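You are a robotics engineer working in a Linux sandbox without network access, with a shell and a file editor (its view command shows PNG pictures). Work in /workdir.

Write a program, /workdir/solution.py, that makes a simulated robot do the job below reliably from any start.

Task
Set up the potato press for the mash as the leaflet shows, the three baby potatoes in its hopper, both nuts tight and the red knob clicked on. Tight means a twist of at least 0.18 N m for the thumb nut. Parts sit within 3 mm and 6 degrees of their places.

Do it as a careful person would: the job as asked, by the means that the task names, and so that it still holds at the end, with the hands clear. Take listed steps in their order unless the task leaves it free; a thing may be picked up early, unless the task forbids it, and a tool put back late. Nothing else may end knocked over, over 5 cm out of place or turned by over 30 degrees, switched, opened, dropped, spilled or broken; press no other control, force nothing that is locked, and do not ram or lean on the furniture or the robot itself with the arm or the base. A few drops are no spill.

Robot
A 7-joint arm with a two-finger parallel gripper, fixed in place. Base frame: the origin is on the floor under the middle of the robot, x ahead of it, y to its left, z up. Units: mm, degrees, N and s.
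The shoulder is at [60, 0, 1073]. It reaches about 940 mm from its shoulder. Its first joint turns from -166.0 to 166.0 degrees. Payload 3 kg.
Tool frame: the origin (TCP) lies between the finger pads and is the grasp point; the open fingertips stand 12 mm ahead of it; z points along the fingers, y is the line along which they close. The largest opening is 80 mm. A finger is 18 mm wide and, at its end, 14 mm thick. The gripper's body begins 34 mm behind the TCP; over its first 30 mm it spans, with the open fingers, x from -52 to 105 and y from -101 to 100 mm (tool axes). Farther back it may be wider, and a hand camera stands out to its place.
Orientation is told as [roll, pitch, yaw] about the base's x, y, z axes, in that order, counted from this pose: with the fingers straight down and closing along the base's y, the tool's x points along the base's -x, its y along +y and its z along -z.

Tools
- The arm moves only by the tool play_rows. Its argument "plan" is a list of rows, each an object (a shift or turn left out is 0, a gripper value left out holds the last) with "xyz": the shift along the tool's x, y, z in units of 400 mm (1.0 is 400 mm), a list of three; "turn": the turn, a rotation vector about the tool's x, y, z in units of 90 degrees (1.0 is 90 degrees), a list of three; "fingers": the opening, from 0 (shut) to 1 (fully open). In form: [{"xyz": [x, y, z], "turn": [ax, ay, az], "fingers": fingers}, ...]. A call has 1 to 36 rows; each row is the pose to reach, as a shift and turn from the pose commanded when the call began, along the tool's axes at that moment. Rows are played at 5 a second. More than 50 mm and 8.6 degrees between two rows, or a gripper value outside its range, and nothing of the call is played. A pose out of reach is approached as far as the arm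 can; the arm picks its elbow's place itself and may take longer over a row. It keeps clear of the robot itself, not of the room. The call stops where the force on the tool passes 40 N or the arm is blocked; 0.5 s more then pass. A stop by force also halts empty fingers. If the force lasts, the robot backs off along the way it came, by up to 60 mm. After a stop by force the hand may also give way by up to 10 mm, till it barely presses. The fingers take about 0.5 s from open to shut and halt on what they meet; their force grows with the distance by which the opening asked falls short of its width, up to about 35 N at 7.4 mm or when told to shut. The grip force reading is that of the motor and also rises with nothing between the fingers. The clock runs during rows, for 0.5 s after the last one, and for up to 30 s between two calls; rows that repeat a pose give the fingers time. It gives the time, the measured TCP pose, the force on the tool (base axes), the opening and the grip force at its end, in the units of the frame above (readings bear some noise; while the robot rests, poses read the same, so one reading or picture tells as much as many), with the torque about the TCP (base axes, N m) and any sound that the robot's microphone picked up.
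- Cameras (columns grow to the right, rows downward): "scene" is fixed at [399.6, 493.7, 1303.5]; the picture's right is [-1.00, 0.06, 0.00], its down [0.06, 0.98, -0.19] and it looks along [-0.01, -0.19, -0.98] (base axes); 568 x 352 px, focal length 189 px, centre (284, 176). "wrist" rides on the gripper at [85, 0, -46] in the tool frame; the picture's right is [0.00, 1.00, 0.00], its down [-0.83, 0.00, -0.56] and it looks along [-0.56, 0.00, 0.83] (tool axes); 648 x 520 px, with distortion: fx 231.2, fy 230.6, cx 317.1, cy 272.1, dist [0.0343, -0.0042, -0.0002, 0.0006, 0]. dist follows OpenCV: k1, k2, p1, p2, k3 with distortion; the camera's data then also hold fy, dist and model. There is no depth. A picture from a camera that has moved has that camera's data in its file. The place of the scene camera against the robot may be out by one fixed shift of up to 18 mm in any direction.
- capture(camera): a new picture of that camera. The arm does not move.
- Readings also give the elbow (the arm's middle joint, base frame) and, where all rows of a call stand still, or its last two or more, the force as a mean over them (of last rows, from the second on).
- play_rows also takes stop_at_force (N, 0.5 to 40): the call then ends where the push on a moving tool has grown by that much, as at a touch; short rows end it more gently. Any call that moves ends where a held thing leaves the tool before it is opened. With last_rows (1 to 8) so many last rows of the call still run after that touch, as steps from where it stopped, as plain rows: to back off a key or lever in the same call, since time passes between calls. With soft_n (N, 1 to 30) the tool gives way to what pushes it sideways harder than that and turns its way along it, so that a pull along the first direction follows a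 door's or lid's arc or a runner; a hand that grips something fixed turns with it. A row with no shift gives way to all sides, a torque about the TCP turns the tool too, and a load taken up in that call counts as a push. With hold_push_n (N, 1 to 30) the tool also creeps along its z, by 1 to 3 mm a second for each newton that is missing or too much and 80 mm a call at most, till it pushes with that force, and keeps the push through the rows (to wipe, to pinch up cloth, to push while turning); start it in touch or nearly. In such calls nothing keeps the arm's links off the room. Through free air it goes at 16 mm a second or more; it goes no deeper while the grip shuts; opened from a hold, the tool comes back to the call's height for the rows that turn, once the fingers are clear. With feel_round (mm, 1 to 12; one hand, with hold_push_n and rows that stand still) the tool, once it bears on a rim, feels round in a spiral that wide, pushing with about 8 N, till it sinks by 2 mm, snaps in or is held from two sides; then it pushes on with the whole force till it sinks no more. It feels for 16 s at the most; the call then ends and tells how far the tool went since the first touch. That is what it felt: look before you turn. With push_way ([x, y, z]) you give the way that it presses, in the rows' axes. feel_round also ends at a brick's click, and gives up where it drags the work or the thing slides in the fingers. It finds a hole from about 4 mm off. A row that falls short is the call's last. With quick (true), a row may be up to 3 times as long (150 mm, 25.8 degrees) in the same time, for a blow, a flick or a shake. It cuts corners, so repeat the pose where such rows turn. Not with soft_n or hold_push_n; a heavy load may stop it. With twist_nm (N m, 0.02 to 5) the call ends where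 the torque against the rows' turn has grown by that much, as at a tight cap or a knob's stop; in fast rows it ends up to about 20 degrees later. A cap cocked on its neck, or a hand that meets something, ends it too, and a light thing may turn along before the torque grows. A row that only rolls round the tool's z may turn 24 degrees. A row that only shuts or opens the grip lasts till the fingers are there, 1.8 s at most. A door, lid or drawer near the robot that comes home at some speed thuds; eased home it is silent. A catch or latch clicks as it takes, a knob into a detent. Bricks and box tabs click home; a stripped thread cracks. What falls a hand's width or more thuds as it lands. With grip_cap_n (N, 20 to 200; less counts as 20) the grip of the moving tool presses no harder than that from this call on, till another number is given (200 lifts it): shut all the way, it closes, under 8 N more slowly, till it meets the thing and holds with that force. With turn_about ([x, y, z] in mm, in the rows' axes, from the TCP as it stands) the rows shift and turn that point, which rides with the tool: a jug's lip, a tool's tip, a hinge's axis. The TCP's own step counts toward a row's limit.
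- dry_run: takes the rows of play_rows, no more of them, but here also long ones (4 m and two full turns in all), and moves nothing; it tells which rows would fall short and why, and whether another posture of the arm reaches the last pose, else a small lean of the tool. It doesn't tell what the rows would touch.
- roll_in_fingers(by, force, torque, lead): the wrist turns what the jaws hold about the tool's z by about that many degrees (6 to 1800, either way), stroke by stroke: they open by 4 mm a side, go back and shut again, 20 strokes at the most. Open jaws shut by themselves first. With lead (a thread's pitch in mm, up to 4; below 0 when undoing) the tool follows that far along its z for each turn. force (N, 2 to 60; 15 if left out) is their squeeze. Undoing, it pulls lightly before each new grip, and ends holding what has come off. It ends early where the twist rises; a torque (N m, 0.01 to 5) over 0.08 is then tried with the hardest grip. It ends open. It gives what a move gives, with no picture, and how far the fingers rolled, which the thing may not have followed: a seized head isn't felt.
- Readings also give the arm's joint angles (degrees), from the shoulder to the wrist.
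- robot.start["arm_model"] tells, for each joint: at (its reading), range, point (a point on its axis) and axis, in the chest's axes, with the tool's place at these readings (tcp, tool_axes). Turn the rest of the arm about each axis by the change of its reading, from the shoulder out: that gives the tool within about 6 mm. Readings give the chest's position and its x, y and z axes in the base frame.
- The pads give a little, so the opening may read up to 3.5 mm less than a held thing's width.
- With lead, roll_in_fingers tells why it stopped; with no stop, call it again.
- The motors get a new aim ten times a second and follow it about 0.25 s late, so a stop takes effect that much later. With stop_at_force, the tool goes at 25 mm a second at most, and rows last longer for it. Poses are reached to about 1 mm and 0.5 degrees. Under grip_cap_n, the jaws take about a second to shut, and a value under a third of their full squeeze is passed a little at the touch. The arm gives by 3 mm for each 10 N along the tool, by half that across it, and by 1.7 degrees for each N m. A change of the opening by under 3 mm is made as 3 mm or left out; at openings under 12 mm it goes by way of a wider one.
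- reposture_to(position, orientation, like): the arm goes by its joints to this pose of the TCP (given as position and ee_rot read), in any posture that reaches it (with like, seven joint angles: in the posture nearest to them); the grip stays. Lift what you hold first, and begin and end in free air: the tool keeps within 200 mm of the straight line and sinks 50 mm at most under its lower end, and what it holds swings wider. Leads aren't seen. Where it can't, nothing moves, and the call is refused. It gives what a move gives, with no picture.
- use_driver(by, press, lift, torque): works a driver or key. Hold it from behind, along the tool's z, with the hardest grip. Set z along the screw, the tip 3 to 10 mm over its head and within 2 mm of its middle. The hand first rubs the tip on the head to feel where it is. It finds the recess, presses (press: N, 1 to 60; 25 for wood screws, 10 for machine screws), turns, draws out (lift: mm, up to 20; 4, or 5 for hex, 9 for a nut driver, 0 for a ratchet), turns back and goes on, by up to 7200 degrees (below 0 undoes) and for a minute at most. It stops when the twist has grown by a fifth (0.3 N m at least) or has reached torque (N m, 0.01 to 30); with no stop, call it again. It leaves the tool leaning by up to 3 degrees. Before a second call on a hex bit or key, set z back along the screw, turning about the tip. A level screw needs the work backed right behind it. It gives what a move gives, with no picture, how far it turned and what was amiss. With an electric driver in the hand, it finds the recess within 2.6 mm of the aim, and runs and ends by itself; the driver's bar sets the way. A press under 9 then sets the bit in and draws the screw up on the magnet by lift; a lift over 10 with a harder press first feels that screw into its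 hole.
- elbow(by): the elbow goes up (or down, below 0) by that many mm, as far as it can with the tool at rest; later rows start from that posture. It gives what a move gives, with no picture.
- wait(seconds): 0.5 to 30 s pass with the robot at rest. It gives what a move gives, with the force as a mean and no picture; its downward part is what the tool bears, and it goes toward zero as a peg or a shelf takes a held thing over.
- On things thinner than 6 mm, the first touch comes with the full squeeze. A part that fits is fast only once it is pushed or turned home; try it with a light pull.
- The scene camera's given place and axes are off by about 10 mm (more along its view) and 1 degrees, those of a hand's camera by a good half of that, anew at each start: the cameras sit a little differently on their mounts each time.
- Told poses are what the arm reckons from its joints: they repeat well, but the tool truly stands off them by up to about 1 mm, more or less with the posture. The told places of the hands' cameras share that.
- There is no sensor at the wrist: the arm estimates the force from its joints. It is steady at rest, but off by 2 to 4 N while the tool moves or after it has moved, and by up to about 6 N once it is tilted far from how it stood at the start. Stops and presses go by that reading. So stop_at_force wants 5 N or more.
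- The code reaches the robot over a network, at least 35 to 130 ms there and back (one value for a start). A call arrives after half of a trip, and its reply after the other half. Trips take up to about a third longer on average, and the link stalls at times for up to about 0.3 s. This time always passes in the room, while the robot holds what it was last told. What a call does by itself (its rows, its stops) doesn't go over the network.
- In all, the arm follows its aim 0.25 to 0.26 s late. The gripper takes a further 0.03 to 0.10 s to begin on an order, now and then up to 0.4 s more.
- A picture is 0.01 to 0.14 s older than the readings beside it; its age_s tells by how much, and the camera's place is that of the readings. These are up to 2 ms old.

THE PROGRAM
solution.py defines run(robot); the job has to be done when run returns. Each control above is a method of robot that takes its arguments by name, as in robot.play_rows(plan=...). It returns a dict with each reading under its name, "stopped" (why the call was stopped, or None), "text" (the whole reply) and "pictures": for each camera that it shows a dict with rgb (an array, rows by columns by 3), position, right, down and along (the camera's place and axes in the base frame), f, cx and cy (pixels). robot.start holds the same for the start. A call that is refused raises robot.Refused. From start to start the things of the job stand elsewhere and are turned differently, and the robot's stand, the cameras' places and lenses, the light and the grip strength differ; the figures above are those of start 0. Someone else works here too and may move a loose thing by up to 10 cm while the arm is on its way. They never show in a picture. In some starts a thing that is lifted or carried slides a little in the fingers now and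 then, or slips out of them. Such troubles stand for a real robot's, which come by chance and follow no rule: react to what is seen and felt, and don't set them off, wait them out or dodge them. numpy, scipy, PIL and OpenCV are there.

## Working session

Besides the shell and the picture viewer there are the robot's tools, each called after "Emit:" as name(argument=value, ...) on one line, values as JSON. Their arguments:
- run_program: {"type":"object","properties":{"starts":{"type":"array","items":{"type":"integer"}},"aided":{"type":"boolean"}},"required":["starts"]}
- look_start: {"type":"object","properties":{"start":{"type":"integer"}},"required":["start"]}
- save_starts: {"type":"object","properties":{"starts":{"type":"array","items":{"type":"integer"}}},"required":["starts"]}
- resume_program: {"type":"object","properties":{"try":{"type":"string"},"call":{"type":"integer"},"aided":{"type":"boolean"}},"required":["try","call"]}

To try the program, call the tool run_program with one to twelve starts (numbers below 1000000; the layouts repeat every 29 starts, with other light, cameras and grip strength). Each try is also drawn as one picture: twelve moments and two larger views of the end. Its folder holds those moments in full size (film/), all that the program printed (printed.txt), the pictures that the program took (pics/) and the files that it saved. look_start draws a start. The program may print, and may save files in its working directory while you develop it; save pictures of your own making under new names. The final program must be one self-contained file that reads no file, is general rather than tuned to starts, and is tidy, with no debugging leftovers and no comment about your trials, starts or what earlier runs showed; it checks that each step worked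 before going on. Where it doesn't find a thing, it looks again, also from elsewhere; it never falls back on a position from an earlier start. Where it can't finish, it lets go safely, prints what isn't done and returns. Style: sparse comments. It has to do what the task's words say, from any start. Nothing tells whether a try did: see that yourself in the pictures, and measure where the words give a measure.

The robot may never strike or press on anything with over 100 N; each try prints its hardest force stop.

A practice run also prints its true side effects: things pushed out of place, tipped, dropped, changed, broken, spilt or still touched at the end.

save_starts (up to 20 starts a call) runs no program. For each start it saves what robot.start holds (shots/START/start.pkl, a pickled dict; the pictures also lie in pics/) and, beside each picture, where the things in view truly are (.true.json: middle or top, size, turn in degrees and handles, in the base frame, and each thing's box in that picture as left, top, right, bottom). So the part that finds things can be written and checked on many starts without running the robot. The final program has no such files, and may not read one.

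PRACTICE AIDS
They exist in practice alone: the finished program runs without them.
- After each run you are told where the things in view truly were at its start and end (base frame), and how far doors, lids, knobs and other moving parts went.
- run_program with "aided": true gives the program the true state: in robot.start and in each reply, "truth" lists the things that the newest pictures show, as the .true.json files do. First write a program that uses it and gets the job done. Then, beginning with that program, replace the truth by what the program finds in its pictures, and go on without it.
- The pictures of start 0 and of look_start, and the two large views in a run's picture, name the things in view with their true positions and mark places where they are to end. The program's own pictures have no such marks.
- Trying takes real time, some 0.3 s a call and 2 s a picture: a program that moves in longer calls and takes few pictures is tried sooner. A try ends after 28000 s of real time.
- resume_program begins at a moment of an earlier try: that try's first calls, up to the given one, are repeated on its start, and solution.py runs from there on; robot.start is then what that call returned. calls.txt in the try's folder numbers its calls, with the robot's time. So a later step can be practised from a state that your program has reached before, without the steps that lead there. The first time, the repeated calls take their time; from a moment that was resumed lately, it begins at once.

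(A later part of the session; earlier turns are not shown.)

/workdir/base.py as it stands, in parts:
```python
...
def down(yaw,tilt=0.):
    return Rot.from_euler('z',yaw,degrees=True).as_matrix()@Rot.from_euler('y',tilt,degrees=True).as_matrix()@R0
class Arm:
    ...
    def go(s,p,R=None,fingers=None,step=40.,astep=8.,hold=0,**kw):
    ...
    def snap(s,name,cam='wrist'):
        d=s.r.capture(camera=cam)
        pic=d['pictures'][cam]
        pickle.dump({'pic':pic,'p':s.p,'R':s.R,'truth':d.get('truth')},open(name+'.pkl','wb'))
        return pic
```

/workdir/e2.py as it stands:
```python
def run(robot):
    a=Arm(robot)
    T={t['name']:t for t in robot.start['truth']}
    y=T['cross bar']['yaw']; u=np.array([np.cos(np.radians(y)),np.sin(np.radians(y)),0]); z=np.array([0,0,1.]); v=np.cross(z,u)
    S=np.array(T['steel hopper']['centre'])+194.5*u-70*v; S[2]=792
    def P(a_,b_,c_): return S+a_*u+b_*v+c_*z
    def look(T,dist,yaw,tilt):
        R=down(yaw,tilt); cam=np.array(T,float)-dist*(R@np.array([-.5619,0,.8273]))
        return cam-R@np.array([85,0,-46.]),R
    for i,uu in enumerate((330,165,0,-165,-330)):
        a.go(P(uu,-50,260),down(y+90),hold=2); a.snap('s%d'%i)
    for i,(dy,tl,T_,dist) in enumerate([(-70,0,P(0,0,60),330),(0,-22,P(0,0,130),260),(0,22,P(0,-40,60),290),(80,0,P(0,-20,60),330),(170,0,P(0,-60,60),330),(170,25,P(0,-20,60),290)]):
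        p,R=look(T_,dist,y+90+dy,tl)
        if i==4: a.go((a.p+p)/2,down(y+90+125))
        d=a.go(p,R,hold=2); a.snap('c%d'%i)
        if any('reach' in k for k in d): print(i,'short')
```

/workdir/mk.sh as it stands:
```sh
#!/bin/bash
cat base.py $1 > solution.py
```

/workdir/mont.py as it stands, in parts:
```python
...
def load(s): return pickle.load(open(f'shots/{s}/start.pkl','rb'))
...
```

```bash
cd /workdir; mkdir -p src; cat > src/a_head.py <<'E'
"""Assemble the potato press: find each part with the hand camera, fit it, and check that it sits."""
import itertools
from dataclasses import dataclass, field

import cv2
import numpy as np
from scipy.optimize import least_squares
from scipy.spatial.transform import Rotation

X, Y, Z = np.eye(3)
FINGERS_DOWN = np.diag([-1.0, 1.0, -1.0])


def unit(v):
    v = np.asarray(v, float)
    return v / np.maximum(np.linalg.norm(v, axis=-1, keepdims=True), 1e-9)


def turn(axis, degrees):
    return Rotation.from_rotvec(unit(axis) * degrees, degrees=True).as_matrix()


def turn_vector(R):
    return Rotation.from_matrix(R).as_rotvec(degrees=True)


def angle(a, b):
    return np.degrees(np.arccos(np.clip(unit(a) @ unit(b), -1, 1)))


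def swing(a, b):
    """The least rotation that takes direction a to direction b."""
    axis = np.cross(a, b)
    return turn(axis if np.linalg.norm(axis) > 1e-9 else X, angle(a, b))


def heading(v):
    return np.degrees(np.arctan2(v[1], v[0]))


def wrap(degrees):
    return (degrees + 180) % 360 - 180


class Pose:
    def __init__(self, t=(0, 0, 0), R=np.eye(3)):
        self.t, self.R = np.array(t, float), np.array(R, float)

    def __call__(self, points):
        return np.asarray(points, float) @ self.R.T + self.t

    def __matmul__(self, other):
        return Pose(self(other.t), self.R @ other.R)

    def local(self, points):
        return (np.asarray(points, float) - self.t) @ self.R

    def inverse(self):
        return Pose(-self.t @ self.R, self.R.T)

    def shifted(self, by):
        return Pose(self.t + by, self.R)

    def turned(self, R, about):
        return Pose(about + R @ (self.t - about), R @ self.R)

    @property
    def axis(self):
        return self.R[:, 2]


E
cat > src/b_shapes.py <<'E'
# ---------------------------------------------------------------- shapes of the parts

class Solid:
    """A closed (radius, height) outline swept round z; with `box`, a block of those half sides."""

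    def __init__(self, outline, at=(0, 0), box=None):
        self.outline, self.at, self.box = np.array(outline, float), np.array([*at, 0.0]), box
        self.low, self.high = self.outline[:, 1].min(), self.outline[:, 1].max()
        size = ((self.outline.max(0) - [0, self.low]) * 4 + 3).astype(int)
        self.section = np.zeros(size[::-1], np.uint8)
        cv2.fillPoly(self.section, [np.round((self.outline - [0, self.low]) * 4).astype(np.int32)], 1)

    def holds(self, points):
        x, y, z = np.moveaxis(points - self.at, -1, 0)
        if self.box:
            return (abs(x) < self.box[0]) & (abs(y) < self.box[1]) & (z > self.low) & (z < self.high)
        col = np.minimum(np.hypot(x, y) * 4 + 0.5, self.section.shape[1] - 1).astype(int)
        row = np.clip((z - self.low) * 4 + 0.5, -1, self.section.shape[0] - 1).astype(int)
        return (self.section[row, col] > 0) & (z > self.low)

    def edges(self, spacing):
        """Samples of the mesh edges: point, direction, the normals of both faces, and length."""
        if self.box:
            ring = np.array([[1, 1], [-1, 1], [-1, -1], [1, -1]]) * self.box
        else:
            count = int(np.clip(self.outline[:, 0].max() * 6.3 / spacing, 24, 72))
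            a = np.arange(count) * 2 * np.pi / count
            ring = np.c_[np.cos(a), np.sin(a)]
        grid = np.array([np.c_[ring * r, np.full(len(ring), z)] for r, z in self.outline]) + self.at
        beside, above = np.roll(grid, -1, 1), np.roll(grid, -1, 0)
        face = unit(np.cross(np.roll(above, -1, 1) - grid, above - beside))
        rows = []
        for end, other in ((beside, np.roll(face, 1, 0)), (above, np.roll(face, 1, 1))):
            for p, q, a, b in zip(*(m.reshape(-1, 3) for m in (grid, end, face, other))):
                length = np.linalg.norm(q - p)
                if length > 0.05 and a.any() and b.any():
                    n = max(1, round(length / spacing))
                    rows += [np.r_[p + (q - p) * (k + 0.5) / n, unit(q - p), a, b, length / n] for k in range(n)]
        return np.array(rows)


def tube(inner, outer, low, high, at=(0, 0)):
    return Solid([(inner, low), (outer, low), (outer, high), (inner, high)], at)


def block(half_x, half_y, low, high, at=(0, 0)):
    return Solid([(0, low), (1, low), (1, high), (0, high)], at, (half_x, half_y))


class Shape:
    """A part's solids, with its origin in the middle of its underside."""

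    def __init__(self, solids, colour=None, spacing=3.0, round_=True):
        self.solids, self.colour, self.round = solids, colour, round_
        rows = np.vstack([s.edges(spacing) for s in solids])
        outward = unit(rows[:, 6:9] + rows[:, 9:12])
        rows = rows[~self.holds(rows[:, :3] + 0.6 * outward)]
        self.points, self.along, self.face_a, self.face_b = np.split(rows[:, :12], 4, axis=1)
        self.length = rows[:, 12]
        self.outward = unit(self.face_a + self.face_b)
        self.sharp = (self.face_a * self.face_b).sum(1) < 0.45
        self.height = self.points[:, 2].max()
        self.middle = Z * self.height / 2
        self.radius = np.hypot(*self.points[:, :2].T).max()
        self.reach = np.linalg.norm(self.points - self.middle, axis=1).max()
        self.cloud = self.points[np.unique(np.round(self.points / 5), axis=0, return_index=True)[1]]

    def holds(self, points):
        return np.any([s.holds(points) for s in self.solids], axis=0)

    def hides(self, points, eye):
        """Whether the shape stands between these points and the eye (all in its own frame)."""
        way = unit(eye - points)
        nearest = ((self.middle - points) * way).sum(1)
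        miss = np.linalg.norm(points + nearest[:, None] * way - self.middle, axis=1)
        near = np.flatnonzero((miss < self.reach) & (nearest > -self.reach))
        hidden = np.zeros(len(points), bool)
        if len(near):
            steps = np.maximum(nearest[near] - self.reach, 0.8)[:, None] + np.arange(0, 2 * self.reach, 2.0)
            hidden[near] = self.holds(points[near, None] + steps[..., None] * way[near, None]).any(1)
        return hidden


E
cat > src/c_parts.py <<'E'
POST_X, PLATE_TOP, SHOULDER, POST_TOP = 75.0, 10.0, 160.0, 179.0
BOARD_HALF, BOARD_THICK = np.array([400.0, 135.0]), 12.0
ENDS = ((POST_X, 0), (-POST_X, 0))
POST = [(0, PLATE_TOP), (6, PLATE_TOP), (6, SHOULDER - 1), (5, SHOULDER), (3, SHOULDER), (3, POST_TOP), (0, POST_TOP)]
BALL = [(16 * np.sin(a), 14.5 - 14.5 * np.cos(a)) for a in np.linspace(0, np.pi, 11)]

SHAPES = {
    'stand': Shape([block(95, 67.5, 0, PLATE_TOP)] + [Solid(POST, at) for at in ENDS], 'green', 4, False),
    'bowl': Shape([Solid([(0, 0), (38, 0), (49, 17), (56, 36), (58, 47), (55, 47), (53, 36), (46, 18), (36, 4), (0, 4)])],
                  'white', 5),
    'spacer': Shape([tube(6.6, 10.5, 0, 56)], 'black', 2.5),
    'cradle': Shape([tube(42, 54, 0, 10)] + [tube(7, 14.5, 0, 10, at) for at in ENDS]
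                    + [block(6, 9, 0, 10, (x, 0)) for x in (-58, 58)], 'green', 3, False),
    'hopper': Shape([Solid([(38, 0), (41, 0), (41, 9), (46.5, 9), (46.5, 74), (44, 74), (44, 12), (38, 12)])], 'steel', 4),
    'disc': Shape([Solid([(0, 0), (42, 0), (42, 3), (4, 3), (4, 25), (0, 25)])], 'holed', 3),
    'potato': Shape([Solid(BALL)], 'potato', 3),
    'plunger': Shape([Solid([(0, 0), (42, 0), (42, 6), (6, 6), (6, 91), (5, 92), (0, 92)])], 'steel', 3),
    'bar': Shape([tube(11.5, 18, 0, 12)] + [tube(3.6, 13, 0, 12, at) for at in ENDS]
                 + [block(26, 9, 0, 12, (x, 0)) for x in (-40, 40)], 'green', 3, False),
    'bush': Shape([Solid([(6.5, 0), (11, 0), (11, 10), (15, 10), (15, 19), (6.5, 19)])], 'white', 2),
    'nut': Shape([tube(3, 13.3, 0, 14)], 'brass', 2),
    'knob': Shape([Solid([(6, 0), (20, 0), (21, 2), (21, 12), (19, 18), (14, 23), (7, 25.5), (0, 26), (0, 14), (6, 14)])],
                  'red', 2.5),
}


E
cat > src/d_view.py <<'E'
# ---------------------------------------------------------------- pictures

def hand_boxes(opening):
    """The hand as boxes (middle, half sides) in the tool frame; the first four are the fingers."""
    boxes = [((0, s * (opening / 2 + y), z), half)
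             for y, z, half in ((7, 1, (9, 7, 11)), (16, -22, (10.5, 11, 13))) for s in (1, -1)]
    boxes += [((0, 0, -45), (23, 103, 11)), ((0, 0, -82), (32, 104, 26)), ((-40, 0, -56), (12, 18, 19)),
              ((92, 0, -54), (17, 15, 17)), ((55, 0, -76), (25, 6, 16)), ((0, 0, -150), (46, 88, 45))]
    return np.array(boxes, float)


def sample(image, px):
    px = np.asarray(px, np.float32)
    flat = px.reshape(-1, px.shape[-2], 2)
    out = cv2.remap(image, flat, None, cv2.INTER_LINEAR, borderMode=cv2.BORDER_REPLICATE)
    return out.reshape(px.shape[:-1] + image.shape[2:])


class View:
    """An undistorted picture with the poses of its camera and of the tool."""

    def __init__(self, picture, tool=None, opening=80.0, mount=Pose()):
        self.K = np.array([[picture['f'], 0, picture['cx']], [0, picture.get('fy', picture['f']), picture['cy']], [0, 0, 1]])
        rgb = np.ascontiguousarray(picture['rgb'])
        self.size = np.array(rgb.shape[1::-1])
        dist = np.array(picture.get('dist', np.zeros(5)), float)
        maps = cv2.initUndistortRectifyMap(self.K, dist, None, self.K, tuple(self.size), cv2.CV_32FC1)
        self.rgb = cv2.remap(rgb, *maps, cv2.INTER_CUBIC, borderMode=cv2.BORDER_REPLICATE)
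        self.valid = cv2.remap(np.ones(rgb.shape[:2], np.uint8), *maps, cv2.INTER_NEAREST)
        self.smooth = cv2.GaussianBlur(self.rgb.astype(np.float32), (0, 0), 0.6)
        axes = np.array([picture['right'], picture['down'], picture['along']], float).T
        self.told = Pose(picture['position'], Rotation.from_matrix(axes).as_matrix())
        self.camera, self.tool, self.opening = self.told @ mount, tool, opening
        self.maps = {}

    def project(self, points):
        c = self.camera.local(points)
        return c[..., :2] / np.maximum(c[..., 2:], 1) * np.diag(self.K)[:2] + self.K[:2, 2]

    def rays(self, px):
        px = np.asarray(px, float)
        return unit(np.c_[(px - self.K[:2, 2]) / np.diag(self.K)[:2], np.ones(len(px))] @ self.camera.R.T)

    def on_level(self, px, z):
        rays = self.rays(px)
        return self.camera.t + rays * ((z - self.camera.t[2]) / np.minimum(rays[:, 2:], -1e-3))

    def slope(self, points):
        """Pixels moved for each mm of a point, as 2 x 3 matrices."""
        c = self.camera.local(points)
        rows = self.camera.R.T[None, :2] - (c[:, :2] / c[:, 2:])[..., None] * self.camera.axis
        return rows * self.K[0, 0] / c[:, 2, None, None]

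    def shows(self, points, margin=1.0):
        """Whether points lie in the picture and are not behind the hand."""
        px = self.project(points)
        seen = ((px > 3) & (px < self.size - 4)).all(1)
        seen[seen] = self.valid[tuple(px[seen, ::-1].astype(int).T)] > 0
        if self.tool is not None:
            eye, boxes = self.tool.local(self.camera.t), hand_boxes(self.opening)[:5]
            way = self.tool.local(points)[:, None] - eye + 1e-6
            a, b = ((boxes[:, 0] + s * (boxes[:, 1] + margin) - eye) / way for s in (-1, 1))
            enter, leave = np.minimum(a, b).max(2), np.maximum(a, b).min(2)
            seen &= ~((enter < leave) & (enter < 1) & (leave > 0)).any(1)
        return seen


class Outline:
    """The visible edges and some visible surface points of a shape in one view."""

    def __init__(self, shape, pose, view, others=(), most=240):
        eye = pose.local(view.camera.t)
        way = unit(eye - shape.points)
        a, b = (shape.face_a * way).sum(1), (shape.face_b * way).sum(1)
        rim = (a > 0) != (b > 0)

        def visible(chosen, most):
            chosen = np.flatnonzero(chosen)
            if len(chosen) > most:
                chosen = np.random.default_rng(0).choice(chosen, most, replace=False)
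            chosen = chosen[~shape.hides(shape.points[chosen] + 0.6 * shape.outward[chosen], eye)]
            own = len(chosen)
            chosen = chosen[view.shows(pose(shape.points[chosen]))]
            for other, where in others:
                chosen = chosen[~other.hides(where.local(pose(shape.points[chosen])), where.local(view.camera.t))]
            return chosen, len(chosen) / max(own, 1)

        edge, self.share = visible(rim | (shape.sharp & (a > 0) & (b > 0)), most)
        self.view, self.points, self.along = view, shape.points[edge], shape.along[edge]
        self.weight = np.where(rim[edge], 1.0, 0.4) * shape.length[edge] / shape.length.mean()
        self.surface = shape.points[visible(~shape.sharp & (np.minimum(a, b) > 0.35), most // 2)[0]]

    def placed(self, pose):
        """Edge points in space and in the picture, their normals there, and the pixel slopes."""
        points = pose(self.points)
        slope = self.view.slope(points)
        along = unit(np.einsum('nij,nj->ni', slope, self.along @ pose.R.T))
        return points, self.view.project(points), along[:, ::-1] * [1, -1], slope


def nearest_edges(view, px, normal, reach):
    """Offset along each normal of the likeliest edge within reach, and its strength from 0 to 1."""
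    steps = np.arange(-reach - 1, reach + 1.01, 0.5)
    line = px[:, None] + steps[:, None] * normal[:, None]
    side = (normal[:, ::-1] * [1, -1])[:, None]
    colours = sum(sample(view.smooth, line + k * side) for k in (-1, 0, 1)) / 3
    change = colours[:, 2:] - colours[:, :-2]
    level = colours[:, 1:-1].mean(2)
    tint = change - change.mean(2, keepdims=True)
    rise = np.sqrt(change.mean(2) ** 2 + 4 * (tint ** 2).mean(2))
    left, mid, right = rise[:, :-2], rise[:, 1:-1], rise[:, 2:]
    offset = steps[2:-2] + 0.25 * (left - right) / np.minimum(left - 2 * mid + right, -1e-6)
    contrast = (mid / (1.5 + 0.04 * level[:, 1:-1])) ** 2
    strength = np.where((mid >= left) & (mid > right), contrast / (1 + contrast), 0)
    best = (strength * contrast ** 0.2 * np.exp(-(steps[2:-2] / reach) ** 2 * 1.5)).argmax(1)
    rows = np.arange(len(px))
    return np.clip(offset[rows, best], -reach, reach), strength[rows, best]


def refine(shape, pose, views, slack, others=(), reaches=(4, 3, 2, 2), frame=np.eye(3), prior=None, pivot=None):
    """Fit a pose to the edges in the views; slack is its play (mm, degrees) along and about frame's axes."""
    prior = prior or pose
    pivot = shape.middle if pivot is None else pivot
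    stiffness = np.diag(1 / np.asarray(slack, float)) @ np.kron(np.eye(2), frame.T)
    for reach in reaches:
        rows = []
        for view in views:
            outline = Outline(shape, pose, view, others)
            if len(outline.points) > 5:
                points, px, normal, slope = outline.placed(pose)
                offset, strength = nearest_edges(view, px, normal, reach)
                shift = np.einsum('ni,nij->nj', normal, slope)
                spin = np.cross(points - pose(pivot), shift) * np.pi / 180
                rows.append(np.c_[shift, spin, offset, strength * outline.weight])
        if not rows:
            break
        rows = np.vstack(rows)
        J, offset, weight = rows[:, :6], rows[:, 6], rows[:, 7]
        drift = np.r_[pose(pivot) - prior(pivot), turn_vector(pose.R @ prior.R.T)]
        step = np.zeros(6)
        for scale in reach * np.array([0.6, 0.4, 0.3, 0.25, 0.25]):
            w = weight / (1 + ((offset - J @ step) / scale) ** 2) ** 2
            step = np.linalg.solve(J.T * w @ J + stiffness.T @ stiffness,
                                   J.T * w @ offset - stiffness.T @ stiffness @ drift)
        pose = pose.turned(turn(step[3:], np.linalg.norm(step[3:])), pose(pivot)).shifted(step[:3])
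    return pose


E
cat > dev.py <<'E'
import glob,pickle,sys,time,os
exec(''.join(open(f).read() for f in sorted(glob.glob('/workdir/src/*.py'))))
np.set_printoptions(suppress=True,precision=2,linewidth=200)
def L(f): return pickle.load(open(f,'rb'))
def mount(x): return Pose(x[:3],Rotation.from_rotvec(x[3:6],degrees=True).as_matrix())
def oldview(f,m=Pose()):
    d=L(f); v=View(d['pic'],Pose(d['p'],d['R']),80,m); v.truth=d['truth']; return v
def overlay(v,items,centre=None,half=60,size=480,label=''):
    c=v.project(centre if centre is not None else items[0][1](items[0][0].middle)); k=size/(2*half)
    M=np.array([[k,0,size/2-k*c[0]],[0,k,size/2-k*c[1]]])
    im=cv2.warpAffine(np.ascontiguousarray(v.rgb[...,::-1]),M,(size,size),flags=cv2.INTER_CUBIC)
    im=(255*(im/255.)**0.75).astype(np.uint8)
    for sh,po in items:
        o=Outline(sh,po,v,most=2000)
        for q,w in zip(v.project(po(o.points))@M[:,:2].T+M[:,2],o.weight): cv2.circle(im,tuple((q*8).astype(int)),8,(255,0,255),-1,cv2.LINE_AA,3)
    cv2.putText(im,label,(4,16),0,0.5,(0,255,255),1); return im
def sheet(ims,cols,f='v/a.png'):
    ims=list(ims)
    while len(ims)%cols: ims.append(ims[0]*0)
    cv2.imwrite(f,np.vstack([np.hstack(ims[i:i+cols]) for i in range(0,len(ims),cols)]))
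E
cat > m1.py <<'E'
from dev import *
m=mount([3.34,-1.26,-15.41,.26,-.24,.33])
V={n[:-4].split('/')[-1]:oldview(n,m) for n in glob.glob('runs/007_start0/*.pkl')}
Rz=turn(Z,-45)
items={'stand':([564,423,792],'stand2 stand1 stand0 stand3'),'bowl':([366,713,792],'bowl1 hop0 bowl0 hop1'),'spacer':([593,253,792],'spac0 spac1 bar0'),'cradle':([769,324,792],'crad1 crad0 bar0 bush0'),
'hopper':([476,610,792],'hop1 hop0 pot0 bowl0'),'plunger':([833,175,792],'plun0 plun1 nut1'),'bar':([687,255,792],'bar0 bar1 spac0 crad0'),'bush':([706,439,792],'bush1 bush0'),'nut':([718,127,792],'nut1 nut0'),'knob':([902,244,792],'knob0 plun0 plun1'),'disc':([217,674,792],'disc1 disc0'),'potato':([388,471,792],'pot0 stand2')}
if __name__=='__main__':
  ims=[]
  for k,(t,ns) in items.items():
    if len(sys.argv)>1 and k not in sys.argv[1:]: continue
    vs=[V[n] for n in ns.split()]; sh=SHAPES[k]; p=Pose(t,Rz)
    if k=='disc': p=Pose([220.5,670.5,792],turn([1,1,0],-17))
    t0=time.time(); q=refine(sh,p,vs,[3,3,3,3,3,3],reaches=(5,4,3,2,2)); print(k,q.t-p.t,turn_vector(q.R@p.R.T),'%.2f'%(time.time()-t0))
    for v in vs[:1 if len(sys.argv)==1 else 2]:
        ims.append(overlay(v,[(sh,q)],half=1.1*sh.reach*231/v.camera.local(q(sh.middle))[2],label=k,size=480 if len(sys.argv)==1 else 640))
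  sheet(ims,4 if len(sys.argv)==1 else 2)
E
python3 m1.py
```

```text
stand [-0.    0.33  0.43] [ 0.12 -0.32  0.09] 0.11
bowl [-0.33 -0.69  0.78] [ 0.69 -0.53  0.3 ] 0.05
spacer [-0.03  0.28 -0.15] [-0.14 -0.38 -1.93] 0.02
cradle [ 0.8   0.22 -0.12] [-0.04  0.03  0.47] 0.10
hopper [-0.45  0.47 -0.84] [-0.32  0.01  0.15] 0.05
plunger [-0.09  0.68  2.23] [ 0.01 -0.14 -0.06] 0.04
bar [-0.16  0.74 -0.7 ] [ 0.82 -0.85  0.02] 0.09
bush [ 1.47  0.51 -0.59] [ 0.47 -0.98 -0.17] 0.02
nut [0.18 0.7  0.05] [ 0.17 -0.72 -0.13] 0.01
knob [-0.63 -0.02  1.21] [ 0.92 -2.7  -0.07] 0.02
disc [-2.19  1.22  1.09] [-0.45  0.07 -0.16] 0.03
potato [-0.81 -0.63  0.43] [0.04 0.18 0.01] 0.01
```

View /workdir/v/a.png

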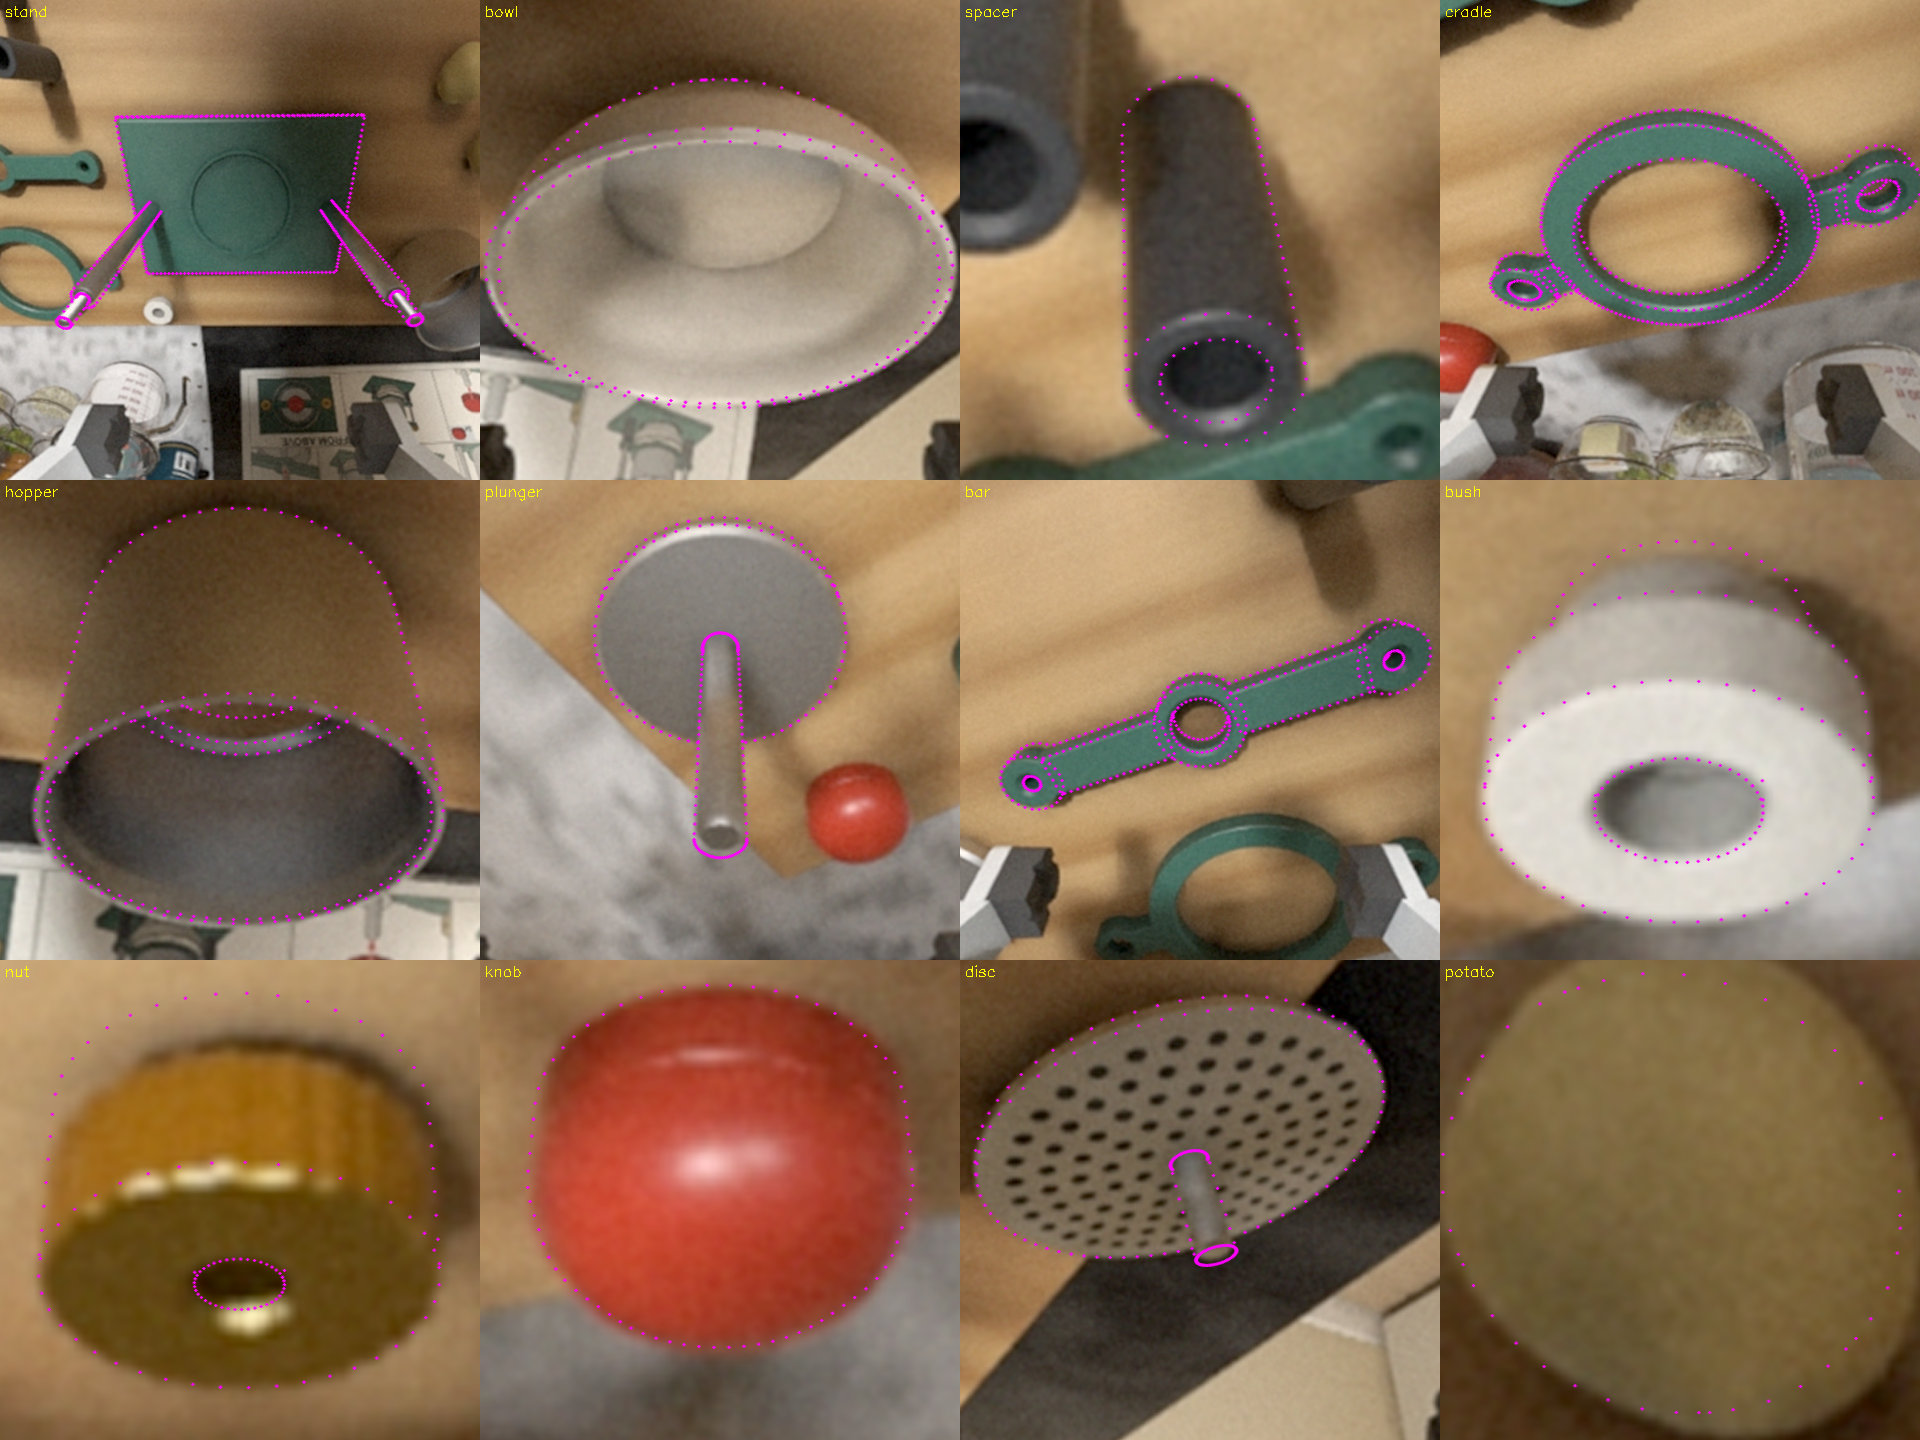

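```bash
cd /workdir; cat > e1.py <<'E'
def run(robot):
    a=Arm(robot)
    S=np.array([564,423,0.]); u=np.array([.7071,-.7071,0]); v=np.array([.7071,.7071,0]); z=np.array([0,0,1.])
    def P(a_,b_,c_): return S+a_*u+b_*v+c_*z
    def view(name,cam,yaw,tilt):
        R=down(yaw,tilt); p=cam-R@np.array([85,0,-46.])
        a.go([a.p[0],a.p[1],max(a.p[2],930)]); a.go([p[0],p[1],max(p[2],930)],R)
        d=a.go(p,R,hold=3); print(name,p.round(),d['position'],d['stopped'],[k for k in d if 'reach' in k])
        a.snap(name)
    a.go(P(-100,-150,1050),down(45,-30))
    view('pbowl',P(-330,-135,830),52,-50)
    view('phop',P(-200,-200,815),45,-52)
    view('pstand',P(0,-200,825),45,-52)
    view('pstand2',P(0,-160,950),45,-50)
    view('ppost',P(-75,-110,950),45,-45)
    view('pnut',P(318,-205,806),45,-52)
    view('pplun',P(365,-165,830),40,-50)
    view('pnut2',P(446,-200,805),40,-50)
    a.go([a.p[0],a.p[1],1040])
E
./mk.sh e1.py
```

```text
(no output)
```

Emit:
run_program(starts=[0], aided=true)

```text
start 0: the program ran to its end; ended at 37 s after 34 calls; force stops 0; side effects: none; picture: runs/012_start0/film.png
truly, at the start (base frame, mm): catch bowl middle [366.0, 713.0, 815.0], turned -45.0 degrees; black spacer middle [593.0, 253.0, 820.0], turned -45.0 degrees; black spacer middle [574.0, 219.0, 820.0], turned -150.0 degrees; hopper cradle middle [769.0, 324.0, 797.0], turned -45.0 degrees; steel hopper middle [476.0, 610.0, 829.0], turned -45.0 degrees; ricing disc middle [217.0, 674.0, 804.0], turned 2.0 degrees; boiled baby potato middle [307.0, 527.0, 806.0], turned -47.0 degrees; boiled baby potato middle [392.0, 534.0, 806.0], turned 23.0 degrees; boiled baby potato middle [388.0, 471.0, 806.0], turned 92.0 degrees; plunger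 middle [833.0, 175.0, 838.0], turned -45.0 degrees; cross bar middle [687.0, 255.0, 798.0], turned -45.0 degrees; guide bush middle [706.0, 439.0, 801.0], turned -69.0 degrees; thumb nut middle [718.0, 127.0, 799.0], turned -45.0 degrees; thumb nut middle [817.0, 45.0, 787.0], turned -96.0 degrees; palm knob middle [902.0, 244.0, 805.0], turned -45.0 degrees; press stand middle [564.0, 423.0, 881.0], turned -45.0 degrees
truly, at the end (base frame, mm): catch bowl middle [366.0, 713.0, 815.0], turned -45.0 degrees; black spacer middle [593.0, 253.0, 820.0], turned -45.0 degrees; black spacer middle [574.0, 219.0, 820.0], turned -150.0 degrees; hopper cradle middle [769.0, 324.0, 797.0], turned -45.0 degrees; steel hopper middle [476.0, 610.0, 829.0], turned -45.0 degrees; ricing disc middle [217.0, 674.0, 804.0], turned 2.0 degrees; boiled baby potato middle [307.0, 527.0, 806.0], turned -47.0 degrees; boiled baby potato middle [392.0, 534.0, 806.0], turned 23.0 degrees; boiled baby potato middle [388.0, 471.0, 806.0], turned 92.0 degrees; plunger middle [833.0, 175.0, 838.0], turned -45.0 degrees; cross bar middle [687.0, 255.0, 798.0], turned -45.0 degrees; guide bush middle [706.0, 439.0, 801.0], turned -69.0 degrees; thumb nut middle [718.0, 127.0, 799.0], turned -45.0 degrees; thumb nut middle [817.0, 45.0, 787.0], turned -96.0 degrees; palm knob middle [902.0, 244.0, 805.0], turned -45.0 degrees; serving spoon middle [1099.0, 205.0, 845.0], turned -89.0 degrees
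pbowl [291. 632. 866.] [291.2, 630.9, 865.3] None []
phop [344. 486. 854.] [343.3, 485.7, 853.1] None []
pstand [485. 344. 864.] [484.8, 344.5, 863.2] None []
pstand2 [514. 373. 986.] [514.5, 374.6, 985.7] None []
ppost [499. 464. 978.] [498.7, 463.5, 977.9] None []
pnut [707. 116. 845.] [707.3, 115.4, 844.9] None []
pplun [774. 106. 866.] [774.7, 106.4, 866.6] None []
pnut2 [807.  24. 841.] [803.3, 27.5, 850.7] None ['out of reach, approached as far as the arm can']
```

```bash
cd /workdir; cat > m2.py <<'E'
from m1 import *
for n in glob.glob('runs/012_start0/*.pkl'): V[n[:-4].split('/')[-1]]=oldview(n,m)
def prof(v,t,r,z0,z1,size=620,shape=None,label=''):
    t=np.array(t,float); d=unit((t-v.camera.t)*[1,1,0]); s=np.cross(d,Z); k=size/(2*r); h=int((z1-z0)*k)
    xs=(np.arange(size)-size/2)/k; zs=z1-np.arange(h)/k
    P=t+xs[None,:,None]*s+zs[:,None,None]*Z
    im=cv2.remap(np.ascontiguousarray(v.rgb[...,::-1]),v.project(P).astype(np.float32),None,cv2.INTER_CUBIC)
    im=(255*(im/255.)**0.7).astype(np.uint8); st=5 if r<40 else 10
    for x in range(-int(r//st)*st,int(r)+1,st):
        for z in range(int(np.ceil(z0/st))*st,int(z1)+1,st): cv2.circle(im,(int(size/2+x*k),int((z1-z)*k)),1,(0,255,255) if x and z else (0,0,255),-1)
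    if shape:
        for so in shape.solids:
            if not so.box and not so.at.any():
                for sg in (1,-1): cv2.polylines(im,[np.c_[size/2+sg*so.outline[:,0]*k,(z1-so.outline[:,1])*k].astype(np.int32)],True,(255,0,255),1)
    out=np.zeros((size,size,3),np.uint8); out[:min(h,size)]=im[:size]; cv2.putText(out,label+' z1=%d'%z1,(4,16),0,0.5,(0,255,255),1); return out[:500]
if __name__=='__main__':
  sheet([prof(V['pbowl'],[366,712.6,792],65,-20,70,label='bowl'),prof(V['phop'],[475.6,610.3,792],55,-10,80,label='hop'),prof(V['pnut'],[718.2,127.5,792],17,-5,20,label='nut'),
  prof(V['ppost'],[564-53.03,423.2+53.03,792],22,150,185,label='post'),prof(V['pplun'],[833,175.5,792],60,-5,95,label='plun'),prof(V['pstand'],[564,423.2,792],100,-20,100,label='stand')],3)
E
python3 m2.py
```

```text
(no output)
```

View /workdir/v/a.png

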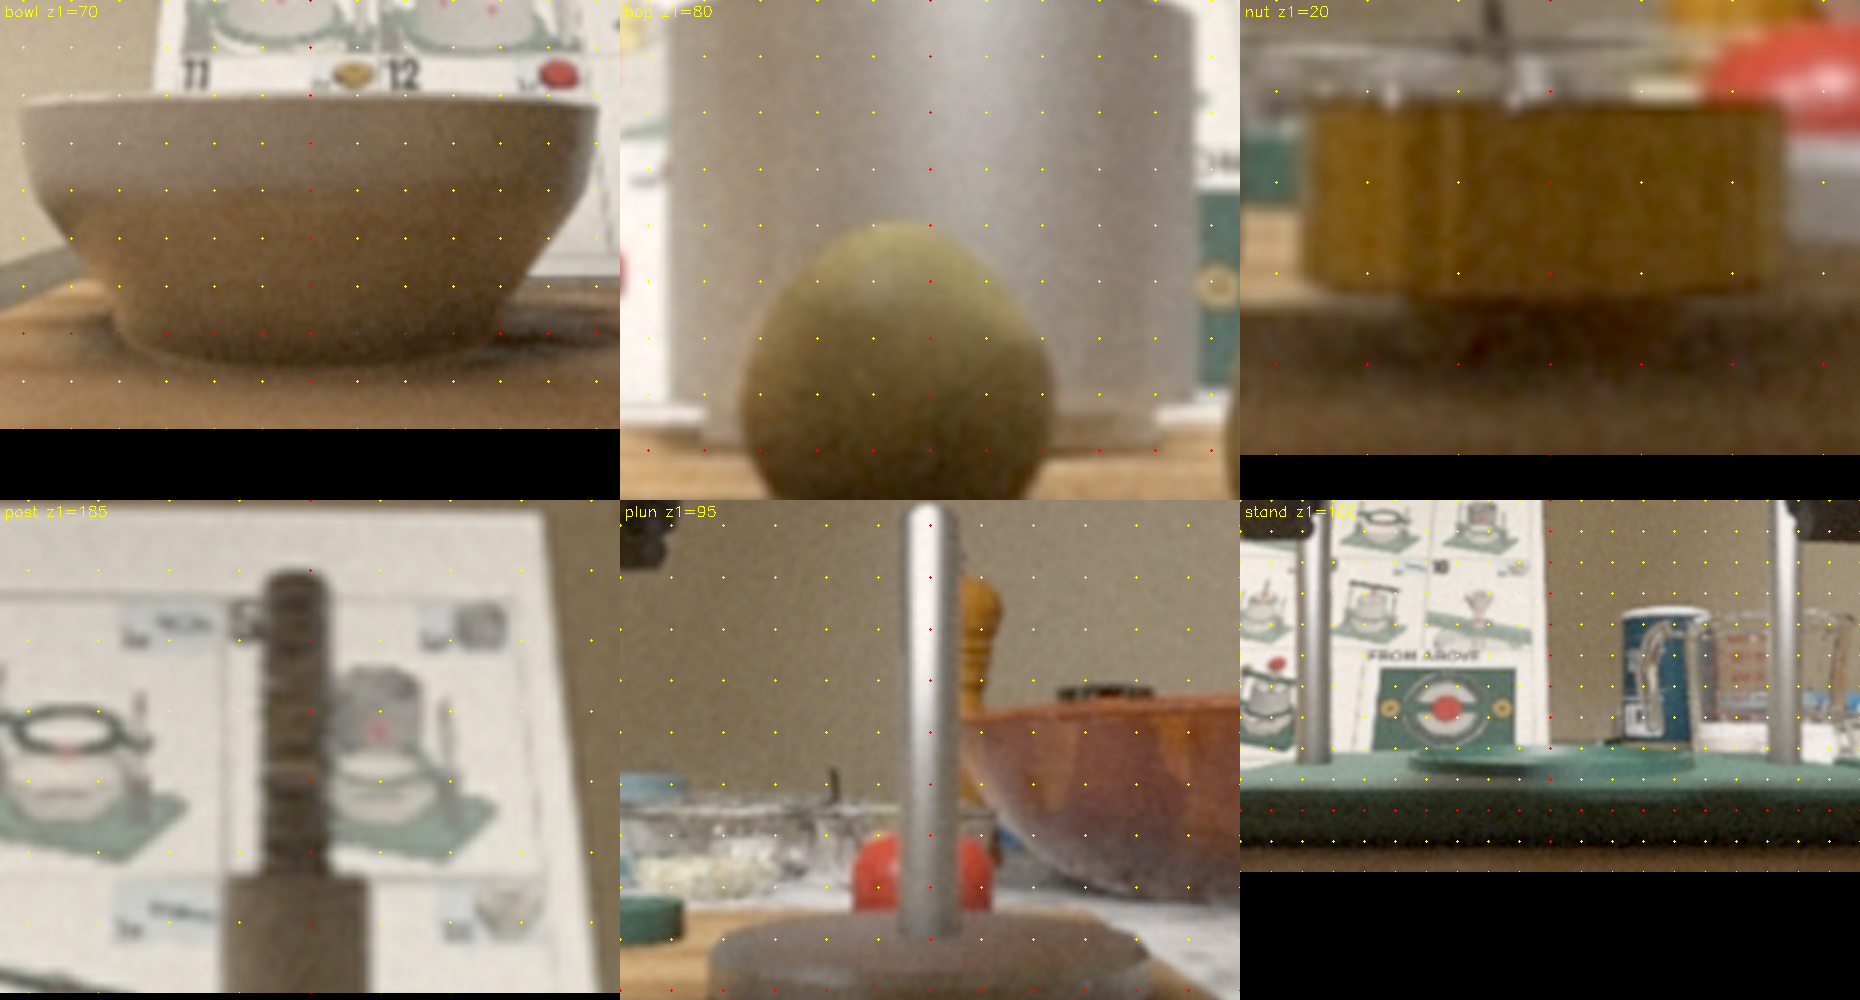

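```bash
cd /workdir; python3 - <<'E'
import re
s=open('src/b_shapes.py').read()
s=s.replace("""        outward = unit(rows[:, 6:9] + rows[:, 9:12])
        rows = rows[~self.holds(rows[:, :3] + 0.6 * outward)]
""","""        points, a, b = rows[:, :3], rows[:, 6:9], rows[:, 9:12]
        joined = self.holds(points + 0.9 * a - 0.3 * b) | self.holds(points + 0.9 * b - 0.3 * a)
        rows = rows[~joined]
""")
open('src/b_shapes.py','w').write(s)
E
cat > m3.py <<'E'
from m2 import *
def post(P): return [(0,P['h']),(P['r'],P['h']),(P['r'],P['sh']),(P['tr'],P['sh']),(P['tr'],P['top']-.5),(P['tr']-.5,P['top']),(0,P['top'])]
M={'stand':(dict(hx=95,hy=67.3,h=13,px=76,r=5.1,sh=158,tr=2.4,top=179.3),lambda P:Shape([block(P['hx'],P['hy'],0,P['h'])]+[Solid(post(P),(s*P['px'],0)) for s in(1,-1)],None,4),'pstand pstand2 ppost'),
'bowl':(dict(r0=39,r1=40.5,z1=5,r2=55.2,z2=31,r3=58,z3=47,r4=55),lambda P:Shape([Solid([(0,0),(P['r0'],0),(P['r1'],P['z1']),(P['r2'],P['z2']),(P['r3'],P['z3']),(P['r4'],P['z3']),(52,32),(37,5),(0,5)])],None,5),'pbowl'),
'spacer':(dict(ri=6,ro=10.3,h=56,c=.8),lambda P:Shape([Solid([(P['ri'],0),(P['ro'],0),(P['ro'],P['h']-P['c']),(P['ro']-P['c'],P['h']),(P['ri']+1.2,P['h']),(P['ri'],P['h']-1.2)])],None,2.5),'pstand'),
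'cradle':(dict(ri=42,ro=54,h=10,ei=6.2,eo=13.5,px=76,w=8.5),lambda P:Shape([tube(P['ri'],P['ro'],0,P['h'])]+[tube(P['ei'],P['eo'],0,P['h'],(s*P['px'],0)) for s in(1,-1)]+[block(7,P['w'],0,P['h'],(x,0)) for x in(-59,59)],None,3),'bar1 plun0 knob0'),
'hopper':(dict(a=37,b=40,z=8,ro=46.2,ri=43.8,h=74,l=12),lambda P:Shape([Solid([(P['a'],0),(P['b'],0),(P['b'],P['z']),(P['ro'],P['z']),(P['ro'],P['h']),(P['ri'],P['h']),(P['ri'],P['l']),(P['a'],P['l'])])],None,4),'phop pbowl'),
'disc':(dict(r=42,t=3,p=3.6,h=25),lambda P:Shape([Solid([(0,0),(P['r'],0),(P['r'],P['t']),(P['p'],P['t']),(P['p'],P['h']),(0,P['h'])])],None,3),'pbowl hop1'),
'plunger':(dict(r=42,t=8.5,p=5.5,h=92,c=1.3),lambda P:Shape([Solid([(0,0),(P['r'],0),(P['r'],P['t']-.8),(P['r']-.8,P['t']),(P['p'],P['t']),(P['p'],P['h']-P['c']),(P['p']-P['c'],P['h']),(0,P['h'])])],None,3),'pplun pnut knob0 bar1'),
'bar':(dict(ri=11,ro=17.8,h=12,ei=3.3,eo=12,px=76,w=9),lambda P:Shape([tube(P['ri'],P['ro'],0,P['h'])]+[tube(P['ei'],P['eo'],0,P['h'],(s*P['px'],0)) for s in(1,-1)]+[block(27,P['w'],0,P['h'],(x,0)) for x in(-41,41)],None,3),'spac1 stand2'),
'bush':(dict(ri=6.3,s=10,z=10,ro=15,h=19),lambda P:Shape([Solid([(P['ri'],0),(P['s'],0),(P['s'],P['z']),(P['ro'],P['z']),(P['ro'],P['h']),(P['ri'],P['h'])])],None,2),'crad1 pstand'),
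'nut':(dict(ri=2.7,s=7.5,z=4,ro=13.2,h=14),lambda P:Shape([Solid([(P['ri'],0),(P['s'],0),(P['s'],P['z']),(P['ro'],P['z']),(P['ro'],P['h']),(P['ri'],P['h'])])],None,2),'pnut'),
'knob':(dict(r0=20.7,r1=21,z1=13,r2=18.5,z2=19,r3=13.5,z3=23.5,h=26),lambda P:Shape([Solid([(5.5,0),(P['r0'],0),(P['r1'],P['z1']),(P['r2'],P['z2']),(P['r3'],P['z3']),(7,P['h']-.5),(0,P['h']),(0,14),(5.5,14)])],None,2.5),'pplun crad1 pnut'),
}
def cost(sh,p,vs):
    a=b=0
    for v in vs:
        o=Outline(sh,p,v,most=3000)
        if len(o.points)<5: continue
        _,px,n,_=o.placed(p); off,st=nearest_edges(v,px,n,2); w=o.weight
        a+=(w*st/(1+(off/.6)**2)).sum(); b+=w.sum()
    return a/b
for k,(P,f,extra) in M.items():
    if len(sys.argv)>1 and k not in sys.argv: continue
    t,ns=items[k]; vs=[V[n] for n in (ns+' '+extra).split()]; p=Pose(t,Rz); sl=[3,3,.02,.02,.02,2]
    if k=='disc': p=Pose([218.3,671.7,793],turn([1,1,0],-17)); sl=[3,3,3,3,3,.1]
    for it in range(3):
        p=refine(f(P),p,vs,sl); c=cost(f(P),p,vs)
        for key in P:
            for d in (.4,-.4) if it<1 else (.2,-.2):
                for _ in range(4):
                    Q=dict(P); Q[key]+=d; c2=cost(f(Q),p,vs)
                    if c2>c+1e-4: P,c=Q,c2
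                    else: break
    print(k,p.t,'%.2f'%c,{a:round(b,1) for a,b in P.items()},flush=True)
E
time python3 m3.py
```

```text
stand [563.84 423.16 792.  ] 0.60 {'hx': 94.0, 'hy': 66.3, 'h': 13.2, 'px': 76, 'r': 5.5, 'sh': 158.6, 'tr': 2.6, 'top': 178.9}
bowl [365.44 712.46 792.  ] 0.54 {'r0': 37.6, 'r1': 40.9, 'z1': 5, 'r2': 56.0, 'z2': 29.8, 'r3': 58.8, 'z3': 47.0, 'r4': 55.6}
spacer [592.69 253.49 792.  ] 0.59 {'ri': 6.4, 'ro': 10.3, 'h': 56.6, 'c': 0.6}
cradle [769.47 324.31 792.01] 0.61 {'ri': 41.8, 'ro': 53.8, 'h': 10, 'ei': 7.8, 'eo': 13.3, 'px': 76, 'w': 8.5}
hopper [475.27 610.31 792.  ] 0.52 {'a': 35.4, 'b': 37.8, 'z': 8.8, 'ro': 46.4, 'ri': 44.4, 'h': 74.6, 'l': 12}
disc [218.39 671.86 792.87] 0.64 {'r': 42, 't': 3, 'p': 3.4, 'h': 25}
plunger [833.13 175.89 792.01] 0.48 {'r': 41.8, 't': 9.5, 'p': 6.1, 'h': 92.4, 'c': 1.7}
bar [686.63 255.64 792.  ] 0.63 {'ri': 11.6, 'ro': 18.0, 'h': 11.2, 'ei': 3.3, 'eo': 12, 'px': 76, 'w': 8.8}
bush [706.52 439.31 792.01] 0.56 {'ri': 6.5, 's': 9.2, 'z': 10.6, 'ro': 15, 'h': 19}
nut [718.01 127.65 792.  ] 0.65 {'ri': 3.1, 's': 7.3, 'z': 5.0, 'ro': 13.2, 'h': 14.4}
knob [901.89 244.33 792.01] 0.62 {'r0': 20.3, 'r1': 20.8, 'z1': 13.4, 'r2': 18.9, 'z2': 19, 'r3': 14.9, 'z3': 23.3, 'h': 27.0}
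real	0m52.108s
user	0m52.244s
sys	0m0.260s
```

```bash
cd /workdir; cat > src/c_parts.py <<'E'
# Sizes in mm. Heights on the stand count from the board.
POST_X, PLATE_TOP, SHOULDER, POST_TOP = 76.0, 13.6, 158.5, 179.0
BOARD_HALF, BOARD_THICK = np.array([400.0, 135.0]), 12.0
ENDS = ((POST_X, 0), (-POST_X, 0))
POST = [(0, PLATE_TOP), (5.5, PLATE_TOP), (5.5, SHOULDER), (2.5, SHOULDER), (2.5, POST_TOP - 0.5), (2, POST_TOP),
        (0, POST_TOP)]

SHAPES = {
    'stand': Shape([block(94.3, 66.7, 0, PLATE_TOP)] + [Solid(POST, at) for at in ENDS], 'green', 4, False),
    'bowl': Shape([Solid([(0, 0), (38, 0), (41, 5), (55.7, 30), (58.6, 47), (55.5, 47), (52.6, 31), (37, 5), (0, 5)])],
                  'white', 5),
    'spacer': Shape([tube(6.4, 10.3, 0, 56)], 'black', 2.5),
    'cradle': Shape([tube(41.8, 53.8, 0, 10)] + [tube(6.8, 13.3, 0, 10, at) for at in ENDS]
                    + [block(7, 8.5, 0, 10, (x, 0)) for x in (-59, 59)], 'green', 3, False),
    'hopper': Shape([Solid([(36, 0), (40, 0), (40, 8), (46.4, 8), (46.4, 74.2), (44.2, 74.2), (44.2, 12), (36, 12)])],
                    'steel', 4),
    'disc': Shape([Solid([(0, 0), (42, 0), (42, 3), (3.5, 3), (3.5, 25), (0, 25)])], 'holed', 3),
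    'potato': Shape([Solid([(16.5 * np.sin(a), 14.5 - 14.5 * np.cos(a)) for a in np.linspace(0, np.pi, 11)])], 'potato', 3),
    'plunger': Shape([Solid([(0, 0), (41.9, 0), (41.9, 8.4), (41, 9.2), (6, 9.2), (6, 90.4), (4.3, 92.1), (0, 92.1)])],
                     'steel', 3),
    'bar': Shape([tube(11.5, 18, 0, 11.6)] + [tube(3.3, 12, 0, 11.6, at) for at in ENDS]
                 + [block(27, 8.8, 0, 11.6, (x, 0)) for x in (-41, 41)], 'green', 3, False),
    'bush': Shape([Solid([(6.5, 0), (9.6, 0), (9.6, 10.5), (15, 10.5), (15, 19), (6.5, 19)])], 'white', 2),
    'nut': Shape([Solid([(3, 0), (7.3, 0), (7.3, 4.4), (13.2, 4.4), (13.2, 14.1), (3, 14.1)])], 'brass', 2),
    'knob': Shape([Solid([(6, 0), (20.4, 0), (20.8, 13.3), (18.9, 19), (14.7, 23), (7, 26), (0, 26.5), (0, 14), (6, 14)])],
                  'red', 2.5),
}


E
./mk.sh e2.py
```

```text
(no output)
```

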